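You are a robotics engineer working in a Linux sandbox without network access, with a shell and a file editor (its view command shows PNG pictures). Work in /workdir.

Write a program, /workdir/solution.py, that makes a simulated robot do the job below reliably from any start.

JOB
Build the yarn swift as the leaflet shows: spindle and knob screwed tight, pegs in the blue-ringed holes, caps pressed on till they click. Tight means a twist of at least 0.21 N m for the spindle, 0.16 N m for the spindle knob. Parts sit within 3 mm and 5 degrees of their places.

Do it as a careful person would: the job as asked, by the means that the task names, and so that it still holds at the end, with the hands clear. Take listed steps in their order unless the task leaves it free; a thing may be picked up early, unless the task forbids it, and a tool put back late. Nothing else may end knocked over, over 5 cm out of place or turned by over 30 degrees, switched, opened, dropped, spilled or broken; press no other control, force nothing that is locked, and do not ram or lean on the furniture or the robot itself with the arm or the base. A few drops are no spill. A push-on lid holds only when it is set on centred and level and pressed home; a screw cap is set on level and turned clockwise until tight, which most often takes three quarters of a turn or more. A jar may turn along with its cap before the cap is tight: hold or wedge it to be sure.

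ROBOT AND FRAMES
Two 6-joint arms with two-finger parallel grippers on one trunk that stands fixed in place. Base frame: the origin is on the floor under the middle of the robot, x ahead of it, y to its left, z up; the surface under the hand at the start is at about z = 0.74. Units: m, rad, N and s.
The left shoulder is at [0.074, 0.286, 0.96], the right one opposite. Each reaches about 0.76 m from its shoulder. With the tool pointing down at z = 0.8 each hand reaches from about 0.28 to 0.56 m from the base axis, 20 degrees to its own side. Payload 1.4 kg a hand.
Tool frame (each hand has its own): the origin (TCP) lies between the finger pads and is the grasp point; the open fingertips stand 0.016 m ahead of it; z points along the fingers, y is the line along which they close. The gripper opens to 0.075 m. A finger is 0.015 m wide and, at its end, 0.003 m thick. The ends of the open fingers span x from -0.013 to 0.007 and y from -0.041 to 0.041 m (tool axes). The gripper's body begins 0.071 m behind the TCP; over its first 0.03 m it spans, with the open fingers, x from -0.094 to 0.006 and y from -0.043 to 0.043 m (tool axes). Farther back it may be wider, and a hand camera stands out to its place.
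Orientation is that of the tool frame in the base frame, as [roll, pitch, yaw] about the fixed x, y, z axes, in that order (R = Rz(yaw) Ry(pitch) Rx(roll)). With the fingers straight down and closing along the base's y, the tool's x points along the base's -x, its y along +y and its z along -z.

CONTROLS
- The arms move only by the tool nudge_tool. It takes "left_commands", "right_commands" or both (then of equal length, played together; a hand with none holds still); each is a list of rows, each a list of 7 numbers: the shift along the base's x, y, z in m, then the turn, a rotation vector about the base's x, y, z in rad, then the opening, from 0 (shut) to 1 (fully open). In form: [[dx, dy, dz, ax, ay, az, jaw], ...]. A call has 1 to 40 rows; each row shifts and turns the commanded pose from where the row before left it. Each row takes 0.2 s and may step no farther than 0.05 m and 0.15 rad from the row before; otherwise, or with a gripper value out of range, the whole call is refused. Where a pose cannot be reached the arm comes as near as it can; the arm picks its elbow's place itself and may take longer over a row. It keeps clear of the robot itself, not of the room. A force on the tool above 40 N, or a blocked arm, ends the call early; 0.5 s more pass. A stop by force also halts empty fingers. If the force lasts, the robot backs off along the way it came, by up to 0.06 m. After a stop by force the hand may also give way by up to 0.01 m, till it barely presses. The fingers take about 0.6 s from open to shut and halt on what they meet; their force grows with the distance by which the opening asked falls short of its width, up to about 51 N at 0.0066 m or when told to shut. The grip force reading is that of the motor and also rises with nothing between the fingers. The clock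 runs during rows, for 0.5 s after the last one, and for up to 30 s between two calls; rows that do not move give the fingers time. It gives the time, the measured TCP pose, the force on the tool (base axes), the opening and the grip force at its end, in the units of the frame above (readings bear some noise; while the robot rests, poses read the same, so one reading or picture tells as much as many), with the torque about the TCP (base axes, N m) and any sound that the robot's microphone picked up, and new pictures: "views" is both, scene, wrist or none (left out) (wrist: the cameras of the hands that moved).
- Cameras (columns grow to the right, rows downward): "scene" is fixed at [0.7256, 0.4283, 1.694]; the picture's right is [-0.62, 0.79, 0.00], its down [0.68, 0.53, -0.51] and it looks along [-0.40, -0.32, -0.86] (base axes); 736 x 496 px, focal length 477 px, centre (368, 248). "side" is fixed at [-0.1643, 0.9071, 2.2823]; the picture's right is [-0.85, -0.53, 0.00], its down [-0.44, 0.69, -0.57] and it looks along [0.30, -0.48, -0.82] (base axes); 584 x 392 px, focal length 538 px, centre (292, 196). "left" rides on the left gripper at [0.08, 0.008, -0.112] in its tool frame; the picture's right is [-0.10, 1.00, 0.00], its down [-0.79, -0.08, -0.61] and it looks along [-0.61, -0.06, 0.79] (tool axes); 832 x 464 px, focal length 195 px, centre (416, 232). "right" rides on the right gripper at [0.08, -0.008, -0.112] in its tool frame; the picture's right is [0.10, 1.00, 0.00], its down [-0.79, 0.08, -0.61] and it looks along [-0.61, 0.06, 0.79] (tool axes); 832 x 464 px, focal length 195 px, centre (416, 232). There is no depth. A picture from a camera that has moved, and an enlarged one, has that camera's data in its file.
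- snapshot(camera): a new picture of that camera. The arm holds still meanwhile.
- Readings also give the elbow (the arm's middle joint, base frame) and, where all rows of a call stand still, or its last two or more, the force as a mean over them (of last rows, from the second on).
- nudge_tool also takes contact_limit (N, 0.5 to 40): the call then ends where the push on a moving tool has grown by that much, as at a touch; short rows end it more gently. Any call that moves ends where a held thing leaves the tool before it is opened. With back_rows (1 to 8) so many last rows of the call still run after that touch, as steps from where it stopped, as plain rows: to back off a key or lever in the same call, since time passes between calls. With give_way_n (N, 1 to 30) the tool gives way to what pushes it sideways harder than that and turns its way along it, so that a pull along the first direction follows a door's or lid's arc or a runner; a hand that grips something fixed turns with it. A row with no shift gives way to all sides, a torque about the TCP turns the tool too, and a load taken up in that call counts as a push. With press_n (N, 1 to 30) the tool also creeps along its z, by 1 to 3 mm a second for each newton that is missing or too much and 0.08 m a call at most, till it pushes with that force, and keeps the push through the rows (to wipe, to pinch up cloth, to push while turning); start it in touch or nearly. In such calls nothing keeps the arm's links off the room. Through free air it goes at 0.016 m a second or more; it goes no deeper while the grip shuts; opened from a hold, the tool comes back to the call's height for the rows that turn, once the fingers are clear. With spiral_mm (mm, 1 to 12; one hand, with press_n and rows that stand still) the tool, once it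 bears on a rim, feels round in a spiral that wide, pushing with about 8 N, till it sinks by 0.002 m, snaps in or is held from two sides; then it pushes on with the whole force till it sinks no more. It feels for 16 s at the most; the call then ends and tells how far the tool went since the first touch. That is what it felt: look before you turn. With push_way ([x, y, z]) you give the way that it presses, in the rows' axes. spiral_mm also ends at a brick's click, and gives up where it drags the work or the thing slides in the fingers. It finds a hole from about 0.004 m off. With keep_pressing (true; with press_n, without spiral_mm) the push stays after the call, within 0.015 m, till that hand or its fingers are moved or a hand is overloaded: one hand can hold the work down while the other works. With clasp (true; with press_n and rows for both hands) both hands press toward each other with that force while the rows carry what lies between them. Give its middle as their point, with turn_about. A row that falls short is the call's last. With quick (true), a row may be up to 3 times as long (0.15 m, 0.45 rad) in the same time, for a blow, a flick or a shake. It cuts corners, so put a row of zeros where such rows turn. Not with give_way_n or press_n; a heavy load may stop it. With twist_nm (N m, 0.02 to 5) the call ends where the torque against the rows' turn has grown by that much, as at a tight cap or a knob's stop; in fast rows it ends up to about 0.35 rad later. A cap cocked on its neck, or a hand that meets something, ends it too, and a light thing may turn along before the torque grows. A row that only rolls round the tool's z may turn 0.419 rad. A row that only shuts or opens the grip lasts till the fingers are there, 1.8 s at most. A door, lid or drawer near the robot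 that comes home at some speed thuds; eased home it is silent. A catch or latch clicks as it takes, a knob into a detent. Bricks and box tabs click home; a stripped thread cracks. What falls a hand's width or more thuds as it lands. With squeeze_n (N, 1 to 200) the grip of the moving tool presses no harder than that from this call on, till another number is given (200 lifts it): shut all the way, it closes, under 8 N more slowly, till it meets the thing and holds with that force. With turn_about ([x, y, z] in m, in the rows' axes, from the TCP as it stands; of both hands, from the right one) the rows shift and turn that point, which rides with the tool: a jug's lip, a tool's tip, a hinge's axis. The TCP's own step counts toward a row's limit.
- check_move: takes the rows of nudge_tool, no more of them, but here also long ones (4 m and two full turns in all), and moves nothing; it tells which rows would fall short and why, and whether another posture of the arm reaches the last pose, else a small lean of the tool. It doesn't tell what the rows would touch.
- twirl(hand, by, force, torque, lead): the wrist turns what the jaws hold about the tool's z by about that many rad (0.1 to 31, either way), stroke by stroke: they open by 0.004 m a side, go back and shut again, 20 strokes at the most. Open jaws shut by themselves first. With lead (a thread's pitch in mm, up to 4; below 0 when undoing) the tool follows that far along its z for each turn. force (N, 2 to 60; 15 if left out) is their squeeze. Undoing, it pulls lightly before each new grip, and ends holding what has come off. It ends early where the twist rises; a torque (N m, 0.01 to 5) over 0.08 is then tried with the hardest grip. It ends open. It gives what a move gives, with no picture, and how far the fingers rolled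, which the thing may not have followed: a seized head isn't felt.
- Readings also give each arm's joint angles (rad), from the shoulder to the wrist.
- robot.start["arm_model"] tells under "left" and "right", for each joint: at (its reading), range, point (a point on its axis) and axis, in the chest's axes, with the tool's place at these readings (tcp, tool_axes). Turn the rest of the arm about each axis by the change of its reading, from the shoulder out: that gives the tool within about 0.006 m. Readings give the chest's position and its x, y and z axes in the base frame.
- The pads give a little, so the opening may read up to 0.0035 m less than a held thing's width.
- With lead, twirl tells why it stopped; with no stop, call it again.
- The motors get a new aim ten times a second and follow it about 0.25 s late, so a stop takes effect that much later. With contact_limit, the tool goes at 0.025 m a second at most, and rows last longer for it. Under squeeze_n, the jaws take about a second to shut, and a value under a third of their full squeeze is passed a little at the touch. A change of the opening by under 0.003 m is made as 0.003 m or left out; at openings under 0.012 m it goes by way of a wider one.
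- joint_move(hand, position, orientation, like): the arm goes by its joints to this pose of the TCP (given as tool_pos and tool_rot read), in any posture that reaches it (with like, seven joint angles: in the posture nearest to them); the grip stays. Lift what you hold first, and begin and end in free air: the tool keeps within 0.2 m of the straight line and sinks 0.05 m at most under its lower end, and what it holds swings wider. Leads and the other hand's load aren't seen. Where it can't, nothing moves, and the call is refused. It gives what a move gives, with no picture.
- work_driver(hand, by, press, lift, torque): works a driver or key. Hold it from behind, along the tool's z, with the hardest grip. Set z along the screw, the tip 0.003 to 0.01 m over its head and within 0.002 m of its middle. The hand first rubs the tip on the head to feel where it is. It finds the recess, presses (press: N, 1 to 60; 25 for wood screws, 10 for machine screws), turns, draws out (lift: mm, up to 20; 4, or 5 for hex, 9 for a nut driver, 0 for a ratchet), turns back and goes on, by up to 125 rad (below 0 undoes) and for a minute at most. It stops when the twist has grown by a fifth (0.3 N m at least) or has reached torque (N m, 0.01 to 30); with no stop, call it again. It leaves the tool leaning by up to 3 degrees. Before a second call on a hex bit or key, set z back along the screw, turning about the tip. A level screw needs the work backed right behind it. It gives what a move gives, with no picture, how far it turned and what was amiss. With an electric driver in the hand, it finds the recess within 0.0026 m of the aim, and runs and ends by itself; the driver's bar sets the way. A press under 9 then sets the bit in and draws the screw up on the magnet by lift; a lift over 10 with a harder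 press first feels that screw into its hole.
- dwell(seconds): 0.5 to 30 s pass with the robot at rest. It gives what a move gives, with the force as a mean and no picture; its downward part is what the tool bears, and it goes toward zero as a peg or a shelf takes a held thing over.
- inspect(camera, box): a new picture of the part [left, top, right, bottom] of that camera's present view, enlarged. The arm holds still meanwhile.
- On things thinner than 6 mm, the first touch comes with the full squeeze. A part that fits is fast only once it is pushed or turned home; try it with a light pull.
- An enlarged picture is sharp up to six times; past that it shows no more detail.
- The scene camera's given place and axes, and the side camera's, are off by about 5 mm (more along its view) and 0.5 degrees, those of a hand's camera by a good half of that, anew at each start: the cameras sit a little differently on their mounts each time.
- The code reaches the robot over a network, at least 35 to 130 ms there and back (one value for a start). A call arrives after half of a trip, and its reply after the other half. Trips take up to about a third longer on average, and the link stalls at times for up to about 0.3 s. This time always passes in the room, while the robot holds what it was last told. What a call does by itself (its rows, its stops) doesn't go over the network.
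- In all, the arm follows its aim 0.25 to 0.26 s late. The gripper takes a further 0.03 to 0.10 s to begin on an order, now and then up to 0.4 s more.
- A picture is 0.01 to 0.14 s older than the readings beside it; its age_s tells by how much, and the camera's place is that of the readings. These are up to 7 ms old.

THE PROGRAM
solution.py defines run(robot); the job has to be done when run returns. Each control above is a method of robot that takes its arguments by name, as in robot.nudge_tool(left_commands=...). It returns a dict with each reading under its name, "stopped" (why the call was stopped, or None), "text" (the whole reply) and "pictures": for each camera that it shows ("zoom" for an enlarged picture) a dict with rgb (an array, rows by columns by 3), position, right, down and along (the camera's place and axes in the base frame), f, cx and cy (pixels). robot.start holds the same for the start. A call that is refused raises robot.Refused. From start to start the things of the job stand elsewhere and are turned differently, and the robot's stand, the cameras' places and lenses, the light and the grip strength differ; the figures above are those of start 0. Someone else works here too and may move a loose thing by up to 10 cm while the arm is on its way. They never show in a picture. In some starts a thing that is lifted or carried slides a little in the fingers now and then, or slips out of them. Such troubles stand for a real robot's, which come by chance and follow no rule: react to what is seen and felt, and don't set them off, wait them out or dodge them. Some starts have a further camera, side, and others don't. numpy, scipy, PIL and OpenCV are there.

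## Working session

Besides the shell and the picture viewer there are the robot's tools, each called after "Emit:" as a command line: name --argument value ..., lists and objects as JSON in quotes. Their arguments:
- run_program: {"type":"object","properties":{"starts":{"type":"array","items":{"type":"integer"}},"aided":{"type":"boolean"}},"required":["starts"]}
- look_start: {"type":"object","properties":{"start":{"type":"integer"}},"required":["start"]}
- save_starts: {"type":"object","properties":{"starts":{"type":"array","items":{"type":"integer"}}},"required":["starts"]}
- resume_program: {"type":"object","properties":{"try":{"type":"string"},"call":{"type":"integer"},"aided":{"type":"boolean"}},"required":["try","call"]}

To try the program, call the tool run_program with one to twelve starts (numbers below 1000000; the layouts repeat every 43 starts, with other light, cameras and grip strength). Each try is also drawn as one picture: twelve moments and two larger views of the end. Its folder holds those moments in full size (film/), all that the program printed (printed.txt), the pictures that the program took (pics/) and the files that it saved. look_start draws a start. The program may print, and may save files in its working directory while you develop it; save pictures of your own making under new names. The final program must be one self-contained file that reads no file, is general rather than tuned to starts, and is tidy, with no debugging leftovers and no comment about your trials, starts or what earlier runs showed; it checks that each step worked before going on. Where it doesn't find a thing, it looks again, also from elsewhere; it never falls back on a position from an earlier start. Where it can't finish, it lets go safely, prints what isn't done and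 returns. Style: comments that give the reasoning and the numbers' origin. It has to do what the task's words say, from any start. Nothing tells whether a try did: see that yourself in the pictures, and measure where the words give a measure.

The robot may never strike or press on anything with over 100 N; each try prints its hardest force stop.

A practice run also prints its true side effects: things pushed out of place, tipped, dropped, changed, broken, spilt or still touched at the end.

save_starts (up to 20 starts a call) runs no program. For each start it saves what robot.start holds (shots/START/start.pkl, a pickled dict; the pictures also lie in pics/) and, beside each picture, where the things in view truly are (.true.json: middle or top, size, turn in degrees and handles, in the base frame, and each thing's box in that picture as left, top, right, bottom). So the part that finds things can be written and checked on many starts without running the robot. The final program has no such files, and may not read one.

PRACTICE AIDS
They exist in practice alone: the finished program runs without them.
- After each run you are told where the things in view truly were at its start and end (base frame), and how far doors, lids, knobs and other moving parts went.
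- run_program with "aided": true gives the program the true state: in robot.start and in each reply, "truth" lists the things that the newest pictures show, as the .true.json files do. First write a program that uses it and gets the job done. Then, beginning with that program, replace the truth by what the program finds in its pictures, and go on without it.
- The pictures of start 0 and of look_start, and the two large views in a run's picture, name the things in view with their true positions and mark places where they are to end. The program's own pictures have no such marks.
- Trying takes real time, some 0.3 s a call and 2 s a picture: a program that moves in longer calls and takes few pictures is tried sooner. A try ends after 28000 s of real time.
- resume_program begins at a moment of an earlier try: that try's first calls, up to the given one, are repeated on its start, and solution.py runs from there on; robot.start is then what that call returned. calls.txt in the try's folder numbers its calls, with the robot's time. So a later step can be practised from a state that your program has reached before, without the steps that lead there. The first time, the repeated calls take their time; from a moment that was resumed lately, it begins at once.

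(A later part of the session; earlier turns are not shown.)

View /tmp/m1.png

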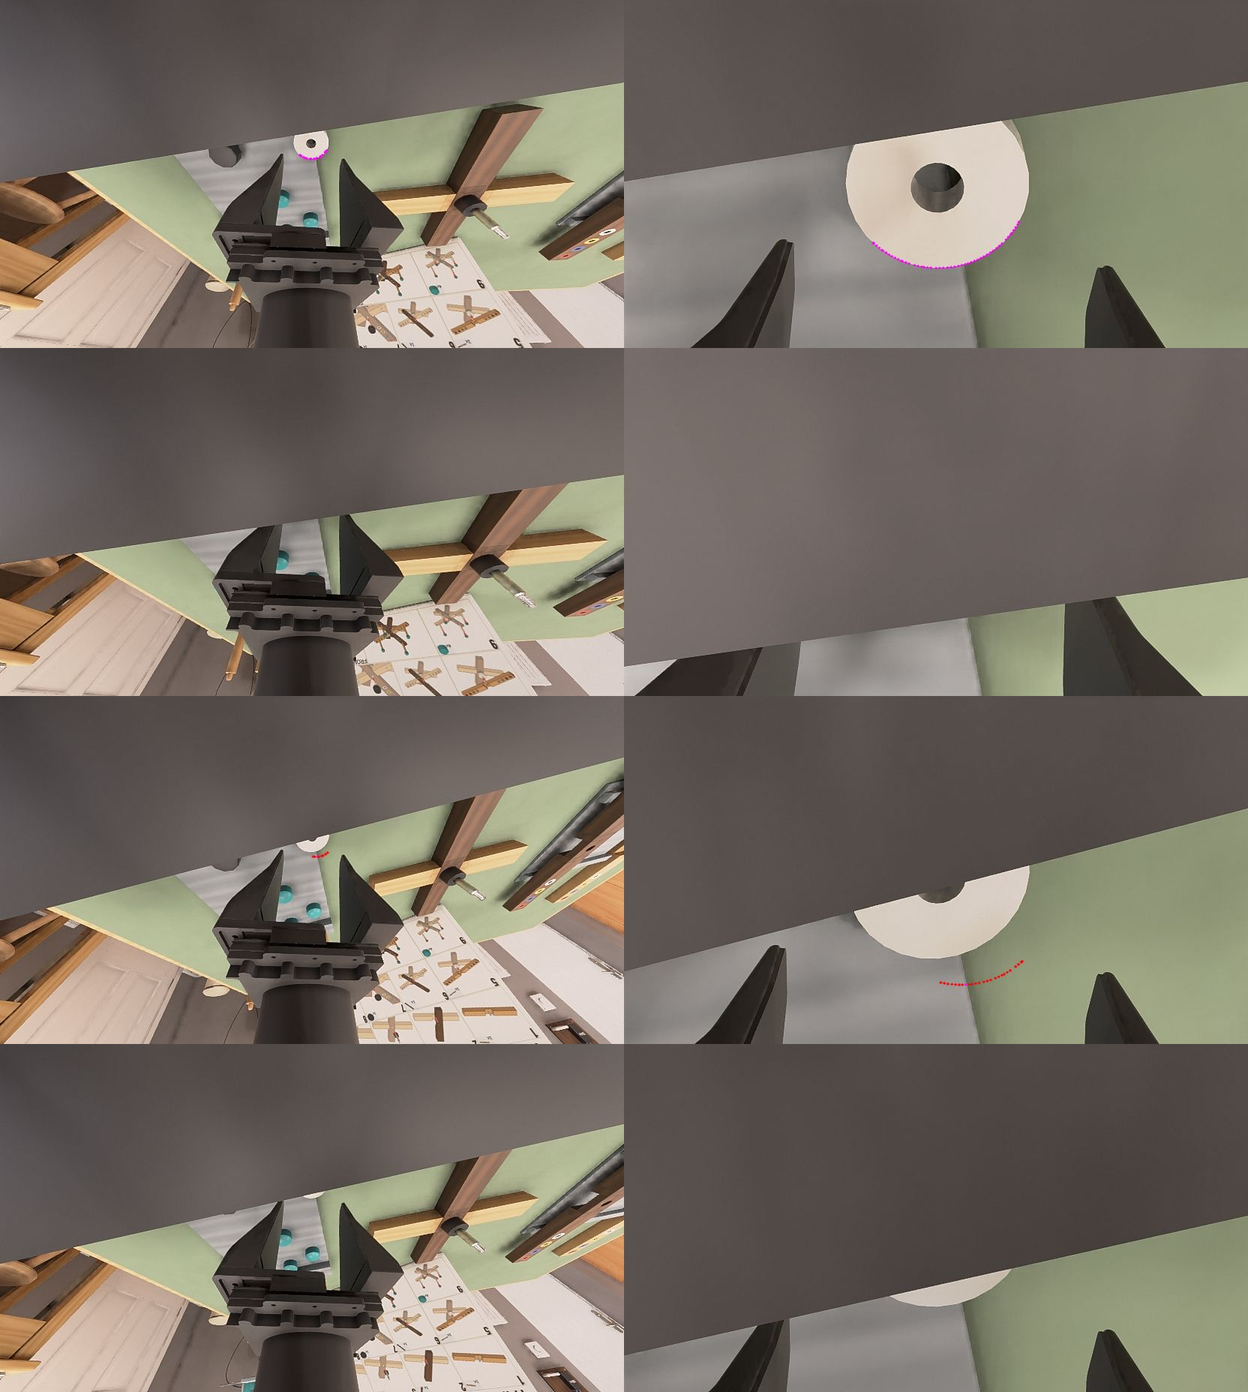

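```bash
cd /workdir; wc -l src/*; cat src/a_geometry.py src/b_shapes.py src/c_vision.py
```

```text
   102 src/a_geometry.py
   158 src/b_shapes.py
   285 src/c_vision.py
    46 src/d_kinematics.py
   182 src/e_arm.py
   219 src/f_search.py
   190 src/g_bench.py
   100 src/h_survey.py
   253 src/i_plan.py
   171 src/j_hands.py
   310 src/k_fitting.py
   141 src/l_job.py
    12 src/z_run.py
  2169 total
import collections
import functools
import itertools

import cv2
import numpy as np
from scipy.spatial import ConvexHull
from scipy.spatial.transform import Rotation

MM = 0.001
DEG = np.pi / 180
X, Y, Z = np.eye(3)


class Trouble(Exception):
    """A step can't be done."""


class Lost(Exception):
    """The body given with it has left the fingers, or is no longer where it was."""


# ---------------------------------------------------------------- poses (4 x 4 matrices)

def rot(vector):
    return cv2.Rodrigues(np.asarray(vector, float))[0]


def rotvec(R):
    return Rotation.from_matrix(R).as_rotvec()


def unit(v):
    return v / (np.linalg.norm(v, axis=-1, keepdims=True) + 1e-12)


def norm(v):
    return float(np.linalg.norm(v))


def angle(a, b):
    return float(np.arccos(np.clip(unit(a) @ unit(b), -1, 1)))


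def wrap(a, period=2 * np.pi):
    return (a + period / 2) % period - period / 2


def swing(a, b):
    """The smallest turn that takes direction a to direction b."""
    return rot(unit(np.cross(a, b)) * angle(a, b))


def pose(p=(0, 0, 0), R=np.eye(3)):
    T = np.eye(4)
    T[:3, :3], T[:3, 3] = R, p
    return T


def flat(p, yaw=0.0):
    return pose(p, rot(Z * yaw))


def yaw_of(T):
    return float(np.arctan2(T[1, 0], T[0, 0]))


def inv(T):
    return pose(-T[:3, :3].T @ T[:3, 3], T[:3, :3].T)


def apply(T, points):
    return np.asarray(points) @ T[:3, :3].T + T[:3, 3]


def shifted(T, shift):
    return pose(T[:3, 3] + shift, T[:3, :3])


def turned(T, R, about):
    return pose(about + R @ (T[:3, 3] - about), R @ T[:3, :3])


def stepped(T, step):
    """T after a step: a shift, then a turn about T's origin, both in the outer frame's axes."""
    return pose(T[:3, 3] + step[:3], rot(step[3:]) @ T[:3, :3])


def step_between(A, B):
    return np.r_[B[:3, 3] - A[:3, 3], rotvec(B[:3, :3] @ A[:3, :3].T)]


def backed_off(hands, distance):
    """The hands' poses so far back along the most upward way on which their fingers pass what is between them."""
    across, hands = hands[..., :3, 1], hands.copy()
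    hands[..., :3, 3] += distance * unit(Z - across * across[..., 2:])
    return hands


def spread(xy, z, tilt, yaw):
    """A pose's covariance from its standard deviations in mm and degrees."""
    return np.diag(np.array([xy * MM, xy * MM, z * MM, tilt * DEG, tilt * DEG, yaw * DEG]) ** 2)


# ---------------------------------------------------------------- shapes
# All sizes are in mm and were measured in enlarged pictures of the parts.

# Each colour as log brightness against the table's mat, log(red / green) and log(green / blue).
COLOURS = {
    "mat": (0.0, -0.09, 0.2), "pale": (0.05, 0.16, 0.34), "dark": (-0.45, 0.22, 0.21),
    "grey": (0.05, -0.02, 0.02), "black": (-0.8, 0.01, 0.03), "steel": (0.1, 0.01, 0.03),
    "white": (0.33, 0.01, 0.03), "teal": (-0.1, -0.62, 0.01), "hole": (-1.3, 0.2, 0.2),
    "red": (-0.2, 0.53, 0.12), "blue": (-0.04, -0.15, -0.23), "yellow": (0.13, 0.03, 0.44),
    "paper": (0.25, 0.04, 0.09),
}
COLOUR = {name: i for i, name in enumerate(COLOURS)}
PALETTE = np.array(list(COLOURS.values()))


class Solid:
    """A convex piece of one colour: its faces as planes, its edges with the faces that meet there."""

    def __init__(self, corners, colour):
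        self.corners = np.asarray(corners, float) * MM
        self.colour = COLOUR.get(colour, -1)
        hull = ConvexHull(self.corners)
        _, first, face = np.unique(hull.equations.round(6) + 0.0, axis=0, return_index=True, return_inverse=True)
        self.planes = hull.equations[first]
        edges = [(*np.delete(triangle, k), face[i], face[j])
                 for i, triangle in enumerate(hull.simplices)
                 for k, j in enumerate(hull.neighbors[i]) if i < j and face[i] != face[j]]
        a, b, self.face_a, self.face_b = np.array(edges).T
        self.starts, self.ends = self.corners[a], self.corners[b]
        self.sharp = np.sum(self.planes[self.face_a, :3] * self.planes[self.face_b, :3], 1) < np.cos(50 * DEG)
        self.middle = (self.corners.min(0) + self.corners.max(0)) / 2
        self.radius = np.linalg.norm(self.corners - self.middle, axis=1).max()

    def height(self, points):
        """How far the points lie outside each face's plane."""
        return points @ self.planes[:, :3].T + self.planes[:, 3]

    def hit(self, eye, rays):
        """How far along each unit ray the solid begins (inf for a miss), and on which face."""
        rate = rays @ self.planes[:, :3].T
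        t = -self.height(eye) / np.where(np.abs(rate) < 1e-9, 1e-9, rate)
        entry = np.where(rate < 0, t, -np.inf)
        near = entry.max(1)
        met = (near > 0) & (near < np.where(rate >= 0, t, np.inf).min(1))
        return np.where(met, near, np.inf), entry.argmax(1)


def box(xs, ys, zs, colour):
    return Solid(list(itertools.product(xs, ys, zs)), colour)


def lathe(profile, colour, sides=32):
    """A turned piece about z from its (radius, height) profile."""
    turn = np.arange(sides) * 2 * np.pi / sides
    return Solid([(r * np.cos(a), r * np.sin(a), z) for r, z in profile for a in turn], colour)


def rod(radius, z0, z1, colour, sides=32):
    return lathe([(radius, z0), (radius, z1)], colour, sides)


class Shape:
    """Solids, and circles on them: (x, z, radius, +1 if seen from above else -1, inner, outer colour)."""

    def __init__(self, solids, circles=(), is_round=False, weight=0.0):
        self.solids, self.circles, self.is_round, self.weight = solids, circles, is_round, weight
        self.corners = np.vstack([solid.corners for solid in solids])
        self.low, self.high = self.corners.min(0), self.corners.max(0)
        self.middle = (self.low + self.high) / 2
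        self.radius = np.linalg.norm(self.corners - self.middle, axis=1).max()

    def points(self):
        """Points on the edges, some 6 mm apart, to test for contact with."""
        points = np.vstack([np.linspace(a, b, int(norm(b - a) / 0.006) + 2)
                            for solid in self.solids for a, b in zip(solid.starts, solid.ends)])
        points = np.vstack([self.corners, points])
        return points[np.unique(np.round(points / 0.004), axis=0, return_index=True)[1]]

    def filling(self):
        """Points spread evenly through the shape, and their colours."""
        points = np.random.default_rng(0).uniform(self.low, self.high, (20000, 3))
        inside = np.array([(solid.height(points).max(1) < 0) & (solid.colour >= 0) for solid in self.solids])
        chosen = np.flatnonzero(inside.any(0))[:int(np.clip(self.radius / MM * 1.5, 80, 1000))]
        return points[chosen], np.array([solid.colour for solid in self.solids])[inside.argmax(0)[chosen]]

    def bulk(self):
        """The middle of what has the main colour."""
        points, colours = self.filling
        return points[colours == np.bincount(colours).argmax()].mean(0)

    def gap(self, points, enough):
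        """The least distance of the points from the shape, up to enough; a little short beside its edges."""
        points = points[np.all((points > self.low - enough) & (points < self.high + enough), 1)]
        return min([enough] + [solid.height(points).max(1).min() for solid in self.solids if len(points)])


def lapped_bar(length, width, height, colour, notch_up, hole=0.0, rings=False, extra=()):
    """A bar along x, its origin under its middle. The half-lap notch has 0.4 mm of play a side."""
    ys, notch = (-width / 2, width / 2), width / 2 + 0.4
    web = (0, height / 2) if notch_up else (height / 2, height)
    solids = [box((-length / 2, -notch), ys, (0, height), colour), box((notch, length / 2), ys, (0, height), colour),
              box((-notch, notch), ys, web, colour), *extra]
    circles = [(0, web[1], hole, 1, "hole", colour)] if hole else []
    if rings:
        for side, (x, ring) in itertools.product((-1, 1), ((90, "white"), (120, "yellow"), (150, "blue"), (180, "red"))):
            circles += [(side * x, height, 9.6, 1, ring, colour), (side * x, height, 4.4, 1, "hole", ring)]
    return Shape(solids, circles, weight=1.5)


PALE_FOOT = lapped_bar(280, 40, 24, "pale", True, extra=[rod(3.8, 12, 38, "steel", 16)])
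DARK_FOOT = lapped_bar(280, 40, 24, "dark", False, hole=4.6)
PALE_ARM = lapped_bar(400, 36, 20, "pale", True, hole=6.6, rings=True)
DARK_ARM = lapped_bar(400, 36, 20, "dark", False, hole=6.6, rings=True)
BLUE_HOLES = np.array([(-150, 0, 6), (150, 0, 6)]) * MM
SPINDLE = Shape([lathe([(14.6, 0), (15.7, 1.1), (15.7, 18)], "black"), lathe([(6, 18), (6, 49.8), (4.8, 51)], "steel", 24),
                 lathe([(3.9, 51), (3.9, 61.8), (2.7, 63)], "steel", 16)], is_round=True)
BUSH = Shape([rod(22, 0, 12, "white", 48)], [(0, 12, 6.4, 1, "grey", "white")], is_round=True)
KNOB = Shape([rod(11, 0, 8, "black"), lathe([(17.9, 8), (17.9, 21.2), (16.7, 22)], "black", 10)], is_round=True)
PEG = Shape([lathe([(2.5, 0), (4, 1.5), (4, 14)], "pale", 16), rod(7.8, 14, 109, "pale", 24),
             lathe([(4, 109), (4, 115.8), (2.8, 117)], "pale", 16)], is_round=True)
TENON = 14 * MM
CAP = Shape([lathe([(15, 0), (15, 14), (11, 17.5), (5, 19.6)], "teal")], is_round=True)
RACK = Shape([box((-140, 140), (-100, 100), (0, 8), "grey"), box((90, 130), (-100, 100), (8, 24), "grey")])
RACK_PLATE = 8 * MM
RACK_HOLES = np.array([(110, y, 10) for y in (-75, -25, 25, 75)]) * MM
FULL_RACK = Shape(RACK.solids + [Solid((solid.corners + hole) / MM, "pale") for hole in RACK_HOLES for solid in PEG.solids[1:2]])
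REST = Shape([box((-110, 110), (-100, 100), (0, 6), "grey"), box((-98, -82), (-100, 100), (6, 16), "grey"),
              box((82, 98), (-100, 100), (6, 16), "grey")])
TABLE = Shape([box((-386, 386), (-626, 626), (-20, 0), "mat"), box((-398, 398), (-638, 638), (-20, -0.3), "pale")])
LEAFLET = Shape([Solid([(x + back, y, z) for x, z in ((0, 0), (150, 262)) for back in (0, 5) for y in (-210, 210)], "paper"),
                 Solid([(x, y, z) for x, z in ((10, 0), (195, 0), (130, 210)) for y in (-205, 205)], None)])


# The point between the pads, 7.5 mm short of the fingertips, that is brought onto a part's axis.
PAD = np.array([-1, 0, 7]) * MM


@functools.cache
def hand_shape(opening_mm):
    """Fingers, body and camera in the tool frame. A finger is a wedge: (z, back x, front x, thickness)."""
    cuts = ((14.5, -6, 5, 3), (-13, -26, 6, 7.5), (-45, -46, 7, 23), (-72, -90, 8, 24))
    solids = [Solid([(x, side * (opening_mm / 2 + y), z) for z, back, front, thick in pair
                     for x in (back, front) for y in (0, thick)], "black")
              for side in (-1, 1) for pair in zip(cuts, cuts[1:])]
    return Shape(solids + [box((-94, 7), (-46, 46), (-90, -66), "black"), box((-77, -11), (-33, 33), (-200, -90), None),
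                           box((66, 94), (-21, 21), (-128, -100), None), box((-11, 80), (-15, 15), (-160, -115), None)])


# The arm's links and the robot's stand, a little larger than they look; check_move gave the stand's extent.
LINK_SHAPES = [Shape([rod(45, -30, 294, None, 8)]), Shape([rod(52, -30, 282, None, 8)]),
               Shape([box((-38, 38), (-45, 45), (-35, 107), None), box((-100, -38), (-36, 36), (35, 108), None)])]
STAND = Shape([box((-150, 168), (-460, 460), (-190, -103), None), box((-60, 50), (-60, 60), (-103, 500), None),
               *(box((10, 110), (y - 50, y + 50), (-103, 40), None) for y in (-300, 300))])


# ---------------------------------------------------------------- pictures and model fitting

class Body:
    """A rigid thing and its pose in its parent's frame (the base frame if there is none).

    cov tells how sure that pose is, and play how far it may have changed by the next look.
    A part that is built in has the goal that it fills.
    """

    def __init__(self, name, shape=None, T=None, parent=None, cov=None):
        self.name, self.shape, self.parent = name, shape, parent
        self.local = np.eye(4) if T is None else T
        self.cov = self.play = cov
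        self.goal = None

    @property
    def T(self):
        return self.local if self.parent is None else self.parent.T @ self.local

    @property
    def p(self):
        return self.T[:3, 3]

    @property
    def axis(self):
        return self.T[:3, 2]

    @property
    def middle(self):
        return apply(self.T, self.shape.middle)

    def put(self, T, cov=None):
        self.local = T if self.parent is None else inv(self.parent.T) @ T
        self.cov = self.cov if cov is None else cov

    def attach(self, parent):
        T, self.parent = self.T, parent
        self.put(T)

    def rides_on(self, other):
        return self is other or (self.parent is not None and self.parent.rides_on(other))


class Picture:
    """A picture, the body of its camera (x right, y down, z along the view) and the robot's bodies in its way."""

    def __init__(self, data, camera, robot):
        self.rgb = np.array(data["rgb"], np.float32)
        # In bright light pale wood's red is cut off at 255; it is put back as 1.17 times its green.
        red, green, blue = np.moveaxis(self.rgb, -1, 0)
        np.maximum(red, 1.17 * green, out=red, where=(red > 248) & (blue < 0.83 * green))
        self.camera, self.robot = camera, robot
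        self.f, self.centre = data["f"], np.array([data["cx"], data["cy"]])
        self.size = np.array(self.rgb.shape[1::-1])

    def keep(self):
        """Part the picture from its camera, so that it stays good when the hand moves on."""
        old = self.camera
        self.camera = Body("still", T=old.T, cov=old.cov)
        self.robot = [Body(body.name, body.shape, body.local, body.parent and self.camera) for body in self.robot]
        return self

    def project(self, points):
        seen = apply(inv(self.camera.T), points)
        return self.centre + self.f * seen[..., :2] / np.maximum(seen[..., 2:], 1e-4)

    def rays(self, pixels):
        ahead = (np.asarray(pixels, float) - self.centre) / self.f
        return unit(np.concatenate([ahead, np.ones_like(ahead[..., :1])], -1)) @ self.camera.T[:3, :3].T

    def on_plane(self, pixels, z):
        rays, eye = self.rays(pixels), self.camera.p
        return eye + rays * (z - eye[2]) / np.minimum(rays[..., 2:], -1e-3)

    def holds(self, pixels, margin=2):
        return np.all((pixels > margin) & (pixels < self.size - margin), -1)

    def sample(self, pixels):
        grid = (pixels - 0.5).astype(np.float32)
        return cv2.remap(self.rgb, grid[..., 0], grid[..., 1], cv2.INTER_LINEAR, borderMode=cv2.BORDER_REPLICATE)


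def tones_of(rgb):
    """Colours as in COLOURS. The 10 added levels keep dark grain from counting."""
    r, g, b = np.moveaxis(np.log(rgb + 10), -1, 0)
    return np.stack([(r + g + b) / 3, r - g, g - b], -1)


def camera_pose(data):
    axes = np.array([data["right"], data["down"], data["along"]]).T
    return pose(data["position"], Rotation.from_matrix(axes).as_matrix())


def trace(bodies, eye, rays):
    """What each ray meets first: distance, body and solid (by index), colour (each -1 for none), face normal."""
    distance, normal = np.full(len(rays), np.inf), np.zeros((len(rays), 3))
    owner, piece, colour = np.full((3, len(rays)), -1)
    for index, body in enumerate(bodies):
        T = body.T
        start, ways = apply(inv(T), eye), rays @ T[:3, :3]
        for number, solid in enumerate(body.shape.solids):
            to = solid.middle - start
            near = np.flatnonzero((to @ to - np.maximum(ways @ to, 0) ** 2 < solid.radius ** 2)
                                  | (to @ to < solid.radius ** 2))
            if len(near):
                t, face = solid.hit(start, ways[near])
                first = t < distance[near]
                near = near[first]
                distance[near], owner[near], piece[near], colour[near] = t[first], index, number, solid.colour
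                normal[near] = solid.planes[face[first], :3] @ T[:3, :3].T
    return distance, owner, piece, colour, normal


def edge_points(shape, eye, spacing):
    """Points along the edges that face an eye: place, direction, and (solid, -1, -1) or a circle's (-1, colours)."""
    points, ways, kinds = [], [], []
    for number, solid in enumerate(shape.solids):
        facing = solid.height(eye) > 0
        a, b = facing[solid.face_a], facing[solid.face_b]
        shown = np.flatnonzero((a != b) | (a & solid.sharp))
        if not len(shown):
            continue
        spans = solid.ends[shown] - solid.starts[shown]
        lengths = np.linalg.norm(spans, axis=1)
        ends = np.cumsum(lengths)
        at = np.arange(spacing / 2, ends[-1], spacing)
        edge = np.searchsorted(ends, at)
        points.append(solid.ends[shown][edge] - spans[edge] * ((ends[edge] - at) / lengths[edge])[:, None])
        ways.append(unit(spans[edge]))
        kinds.append(np.tile([number, -1, -1], (len(at), 1)))
    for x, z, radius, side, inner, outer in shape.circles:
        # A circle is left out if it faces away, or is too small or too foreshortened to show.
        if radius * MM * side * unit(eye - np.array([x, 0, z]) * MM)[2] > 0.5 * spacing:
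            turn = np.linspace(0, 2 * np.pi, max(8, int(2 * np.pi * radius * MM / spacing)), endpoint=False)
            out = np.c_[np.cos(turn), np.sin(turn), 0 * turn]
            points.append((np.array([x, 0, z]) + radius * out) * MM)
            ways.append(np.cross(Z * side, out))
            kinds.append(np.tile([-1, COLOUR[inner], COLOUR[outer]], (len(turn), 1)))
    return np.vstack(points), np.vstack(ways), np.vstack(kinds)


class Edges:
    """The edges of one body that a picture should show, and where along their normals they are found."""

    def __init__(self, picture, body, bodies):
        self.picture, self.body = picture, body
        T, eye = body.T, picture.camera.p
        size = body.shape.radius
        spacing = max(3 * norm(body.middle - eye) / picture.f, size / 25 if size < 0.1 else size / 50)
        local, ways, kinds = edge_points(body.shape, apply(inv(T), eye), spacing)
        points = apply(T, local)
        pixels = picture.project(points)
        along = picture.project(points + 0.1 * MM * ways @ T[:3, :3].T) - pixels
        keep = picture.holds(pixels, 5) & ((points - eye) @ picture.camera.axis > 0.02)
        local, points, pixels, kinds = local[keep], points[keep], pixels[keep], kinds[keep]
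        normals = unit(along[keep])[:, ::-1] * [-1, 1]
        distance = np.linalg.norm(points - eye, axis=1)
        scale = picture.f / ((points - eye) @ picture.camera.axis)

        # A ray on either side of an edge tells what lies there, and whether something hides the edge.
        aside = normals * np.maximum(1.0, 0.5 * MM * scale)[:, None]
        both = trace(bodies + picture.robot, eye, picture.rays(np.vstack([pixels - aside, pixels + aside])))
        depth, owner, piece, colour, face = (np.stack(np.split(value, 2), 1) for value in both)
        own, circle = owner == bodies.index(body), kinds[:, 0] < 0
        itself = own & ((piece == kinds[:, :1]) | circle[:, None])
        beyond = depth - distance[:, None]
        hidden = (~itself & (beyond < -2 * MM)).any(1) | (circle & (beyond < -5 * MM).any(1))
        seamless = ((colour[:, 0] == colour[:, 1]) & (np.abs(beyond) < 5 * MM).all(1)
                    & (np.sum(face[:, 0] * face[:, 1], 1) > 0.8))
        keep = ~hidden & np.where(circle, own.all(1), itself.any(1) & ~seamless)
        colour = np.where(circle[:, None], kinds[:, 1:], colour)
        # Small parts are often seen against the room or an arm, whose colours are unknown.
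        keep &= (colour >= 0).all(1) | body.shape.is_round
        self.local, self.normals, self.colours, self.scale = local[keep], normals[keep], colour[keep], scale[keep]
        self.unsure = (self.colours[:, 0] == self.colours[:, 1]) | (self.colours < 0).any(1)
        self.found, self.weight = pixels[keep], np.zeros(keep.sum())

    def search(self, reach):
        """Take the best step between the two expected colours within reach (m) of each edge point."""
        if not len(self.local):
            return
        picture = self.picture
        pixels = picture.project(apply(self.body.T, self.local))
        limit = np.clip(reach * self.scale, 2.5, 60)
        stride = np.maximum(0.7, limit / 16)[:, None]
        offsets = np.arange(-22, 23) * stride
        line = pixels[:, None] + offsets[..., None] * self.normals[:, None]
        beside = self.normals[:, None, ::-1] * [-1, 1] * np.maximum(1.0, 0.3 * MM * self.scale)[:, None, None]
        tones = tones_of(np.mean([picture.sample(line + k * beside) for k in (-1, 0, 1)], 0))
        before = (tones[:, 1:-7] + tones[:, 2:-6]) / 2
        after = (tones[:, 6:-2] + tones[:, 7:-1]) / 2
        offsets = offsets[:, 4:-4]

        # Shade changes brightness much and hue little, so hue counts threefold.
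        weights = np.array([1, 3, 3])
        step = (after - before) * weights
        slope = np.sum((tones[:, 5:-3] - tones[:, 3:-5]) * weights * unit(step), -1)
        expected, known = PALETTE[self.colours][:, None], (self.colours >= 0)[:, None]
        leeway = 0.06 + 0.3 * np.abs(expected[..., 1:])
        misfit = np.sum(known[..., None] * ((np.stack([before, after], 2)[..., 1:] - expected[..., 1:]) / leeway) ** 2, (2, 3))
        misfit += known.all(2) * ((step[..., 0] - expected[..., 1, 0] + expected[..., 0, 0]) / 0.5) ** 2
        strength = np.linalg.norm(step, axis=-1)
        score = strength ** 2 / (strength ** 2 + 0.15 ** 2) / (1 + misfit / 6) ** 2
        peak = (slope >= np.roll(slope, 1, 1)) & (slope >= np.roll(slope, -1, 1)) & (slope > 0.04)
        score *= peak & (np.abs(offsets) <= limit[:, None]) & picture.holds(line[:, 4:-4], 3)
        best = np.argmax(score * np.sqrt(np.minimum(slope, 0.6).clip(0)) * np.exp(-0.7 * (offsets / limit[:, None]) ** 2), 1)
        best = best.clip(1, offsets.shape[1] - 2)
        rows = np.arange(len(best))
        low, top, high = (slope[rows, best + k] for k in (-1, 0, 1))
        between = np.clip(0.5 * (low - high) / np.minimum(low - 2 * top + high, -1e-6), -0.5, 0.5)
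        self.found = pixels + self.normals * (offsets[rows, best] + between * stride[:, 0])[:, None]
        self.weight = score[rows, best] * np.where(self.unsure, 0.5, 1.0)

    def misses(self):
        """How far each edge lies from where it was found (m, across the view), and how that grows as it moves."""
        picture = self.picture
        points = apply(self.body.T, self.local)
        camera = picture.camera.T
        seen = apply(inv(camera), points)
        pixels = picture.centre + picture.f * seen[:, :2] / seen[:, 2:]
        slant = -np.sum(self.normals * seen[:, :2], 1) / seen[:, 2]
        rate = np.c_[self.normals, slant] @ camera[:3, :3].T
        return points, np.sum((pixels - self.found) * self.normals, 1) / self.scale, rate

    def matched(self):
        """For each edge that is sure to show, whether it was found where the model has it.

        A peg over pale wood has few of these, so its other edges count too where they are found.
        """
        found = (np.abs(self.misses()[1]) < 0.5 * MM + 0.8 / self.scale) & (self.weight > 0.1)
        return found[~self.unsure | (found & (self.body.shape is PEG))]


def spin_of(body):
    """The part of a step that turns a body about its own axis, as a matrix."""
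    way = np.r_[0, 0, 0, body.local[:3, 2]]
    return np.outer(way, way)


def fit(pictures, fitted, free, bodies, reaches):
    """Move the free bodies (parts, hands, cameras) till the fitted ones' edges lie on the pictures' edges.

    Each free body is held to its former pose by its covariance, which is then replaced by the new one.
    The search narrows through the given reaches (mm). Returns each fitted body's matched share and count.
    """
    former = [body.T if body.parent is None else body.local for body in free]
    # The knob's ten corners show its spin, which may be any; other round parts show none, so theirs is held fast.
    priors = [np.linalg.inv(body.cov + 0.1 * spin_of(body) * (body.shape is KNOB)) for body in free]
    for reach in reaches:
        seen = [Edges(picture, body, bodies) for picture in pictures for body in fitted]
        seen = [edges for edges in seen if len(edges.local)]
        for edges in seen:
            edges.search(reach * MM)
        for width in (0.6, 0.35, 0.25):
            H, g = np.zeros((6 * len(free),) * 2), np.zeros(6 * len(free))
            for edges in seen:
                points, miss, rate = edges.misses()
                # An edge is good to 0.3 px and 0.15 mm; beyond some 30 points of a body, errors are shared.
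                noise = np.hypot(0.3 / edges.scale, 0.15 * MM)
                scatter = np.maximum(noise, 0.25 * reach * MM)
                weight = edges.weight / (1 + (miss / np.maximum(2 * noise, width * reach * MM)) ** 2) ** 2
                weight /= scatter ** 2 * max(1, len(miss) / 30)
                J = np.zeros((len(miss), 6 * len(free)))
                for i, body in enumerate(free):
                    sign = int(edges.body.rides_on(body)) - int(edges.picture.camera.rides_on(body))
                    if sign:
                        axes = np.eye(3) if body.parent is None else body.parent.T[:3, :3]
                        J[:, 6 * i:6 * i + 6] = sign * np.c_[rate @ axes, np.cross(points - body.p, rate) @ axes]
                H += J.T @ (J * weight[:, None])
                g += J.T @ (weight * miss)
            for i, body in enumerate(free):
                block = slice(6 * i, 6 * i + 6)
                H[block, block] += priors[i]
                g[block] += priors[i] @ step_between(former[i], body.local)
                if body.shape is not None and body.shape.is_round and body.shape is not KNOB:
                    H[block, block] += 1e4 * spin_of(body)
            cov = np.linalg.inv(H)
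            for body, step in zip(free, (-cov @ g).reshape(-1, 6)):
                body.local = stepped(body.local, step)
    for i, body in enumerate(free):
        body.cov = cov[6 * i:6 * i + 6, 6 * i:6 * i + 6]
    matches = {body: np.concatenate([edges.matched() for edges in seen if edges.body is body] + [[]]) for body in fitted}
    return {body: (match.mean() if len(match) else 0.0, len(match)) for body, match in matches.items()}
```

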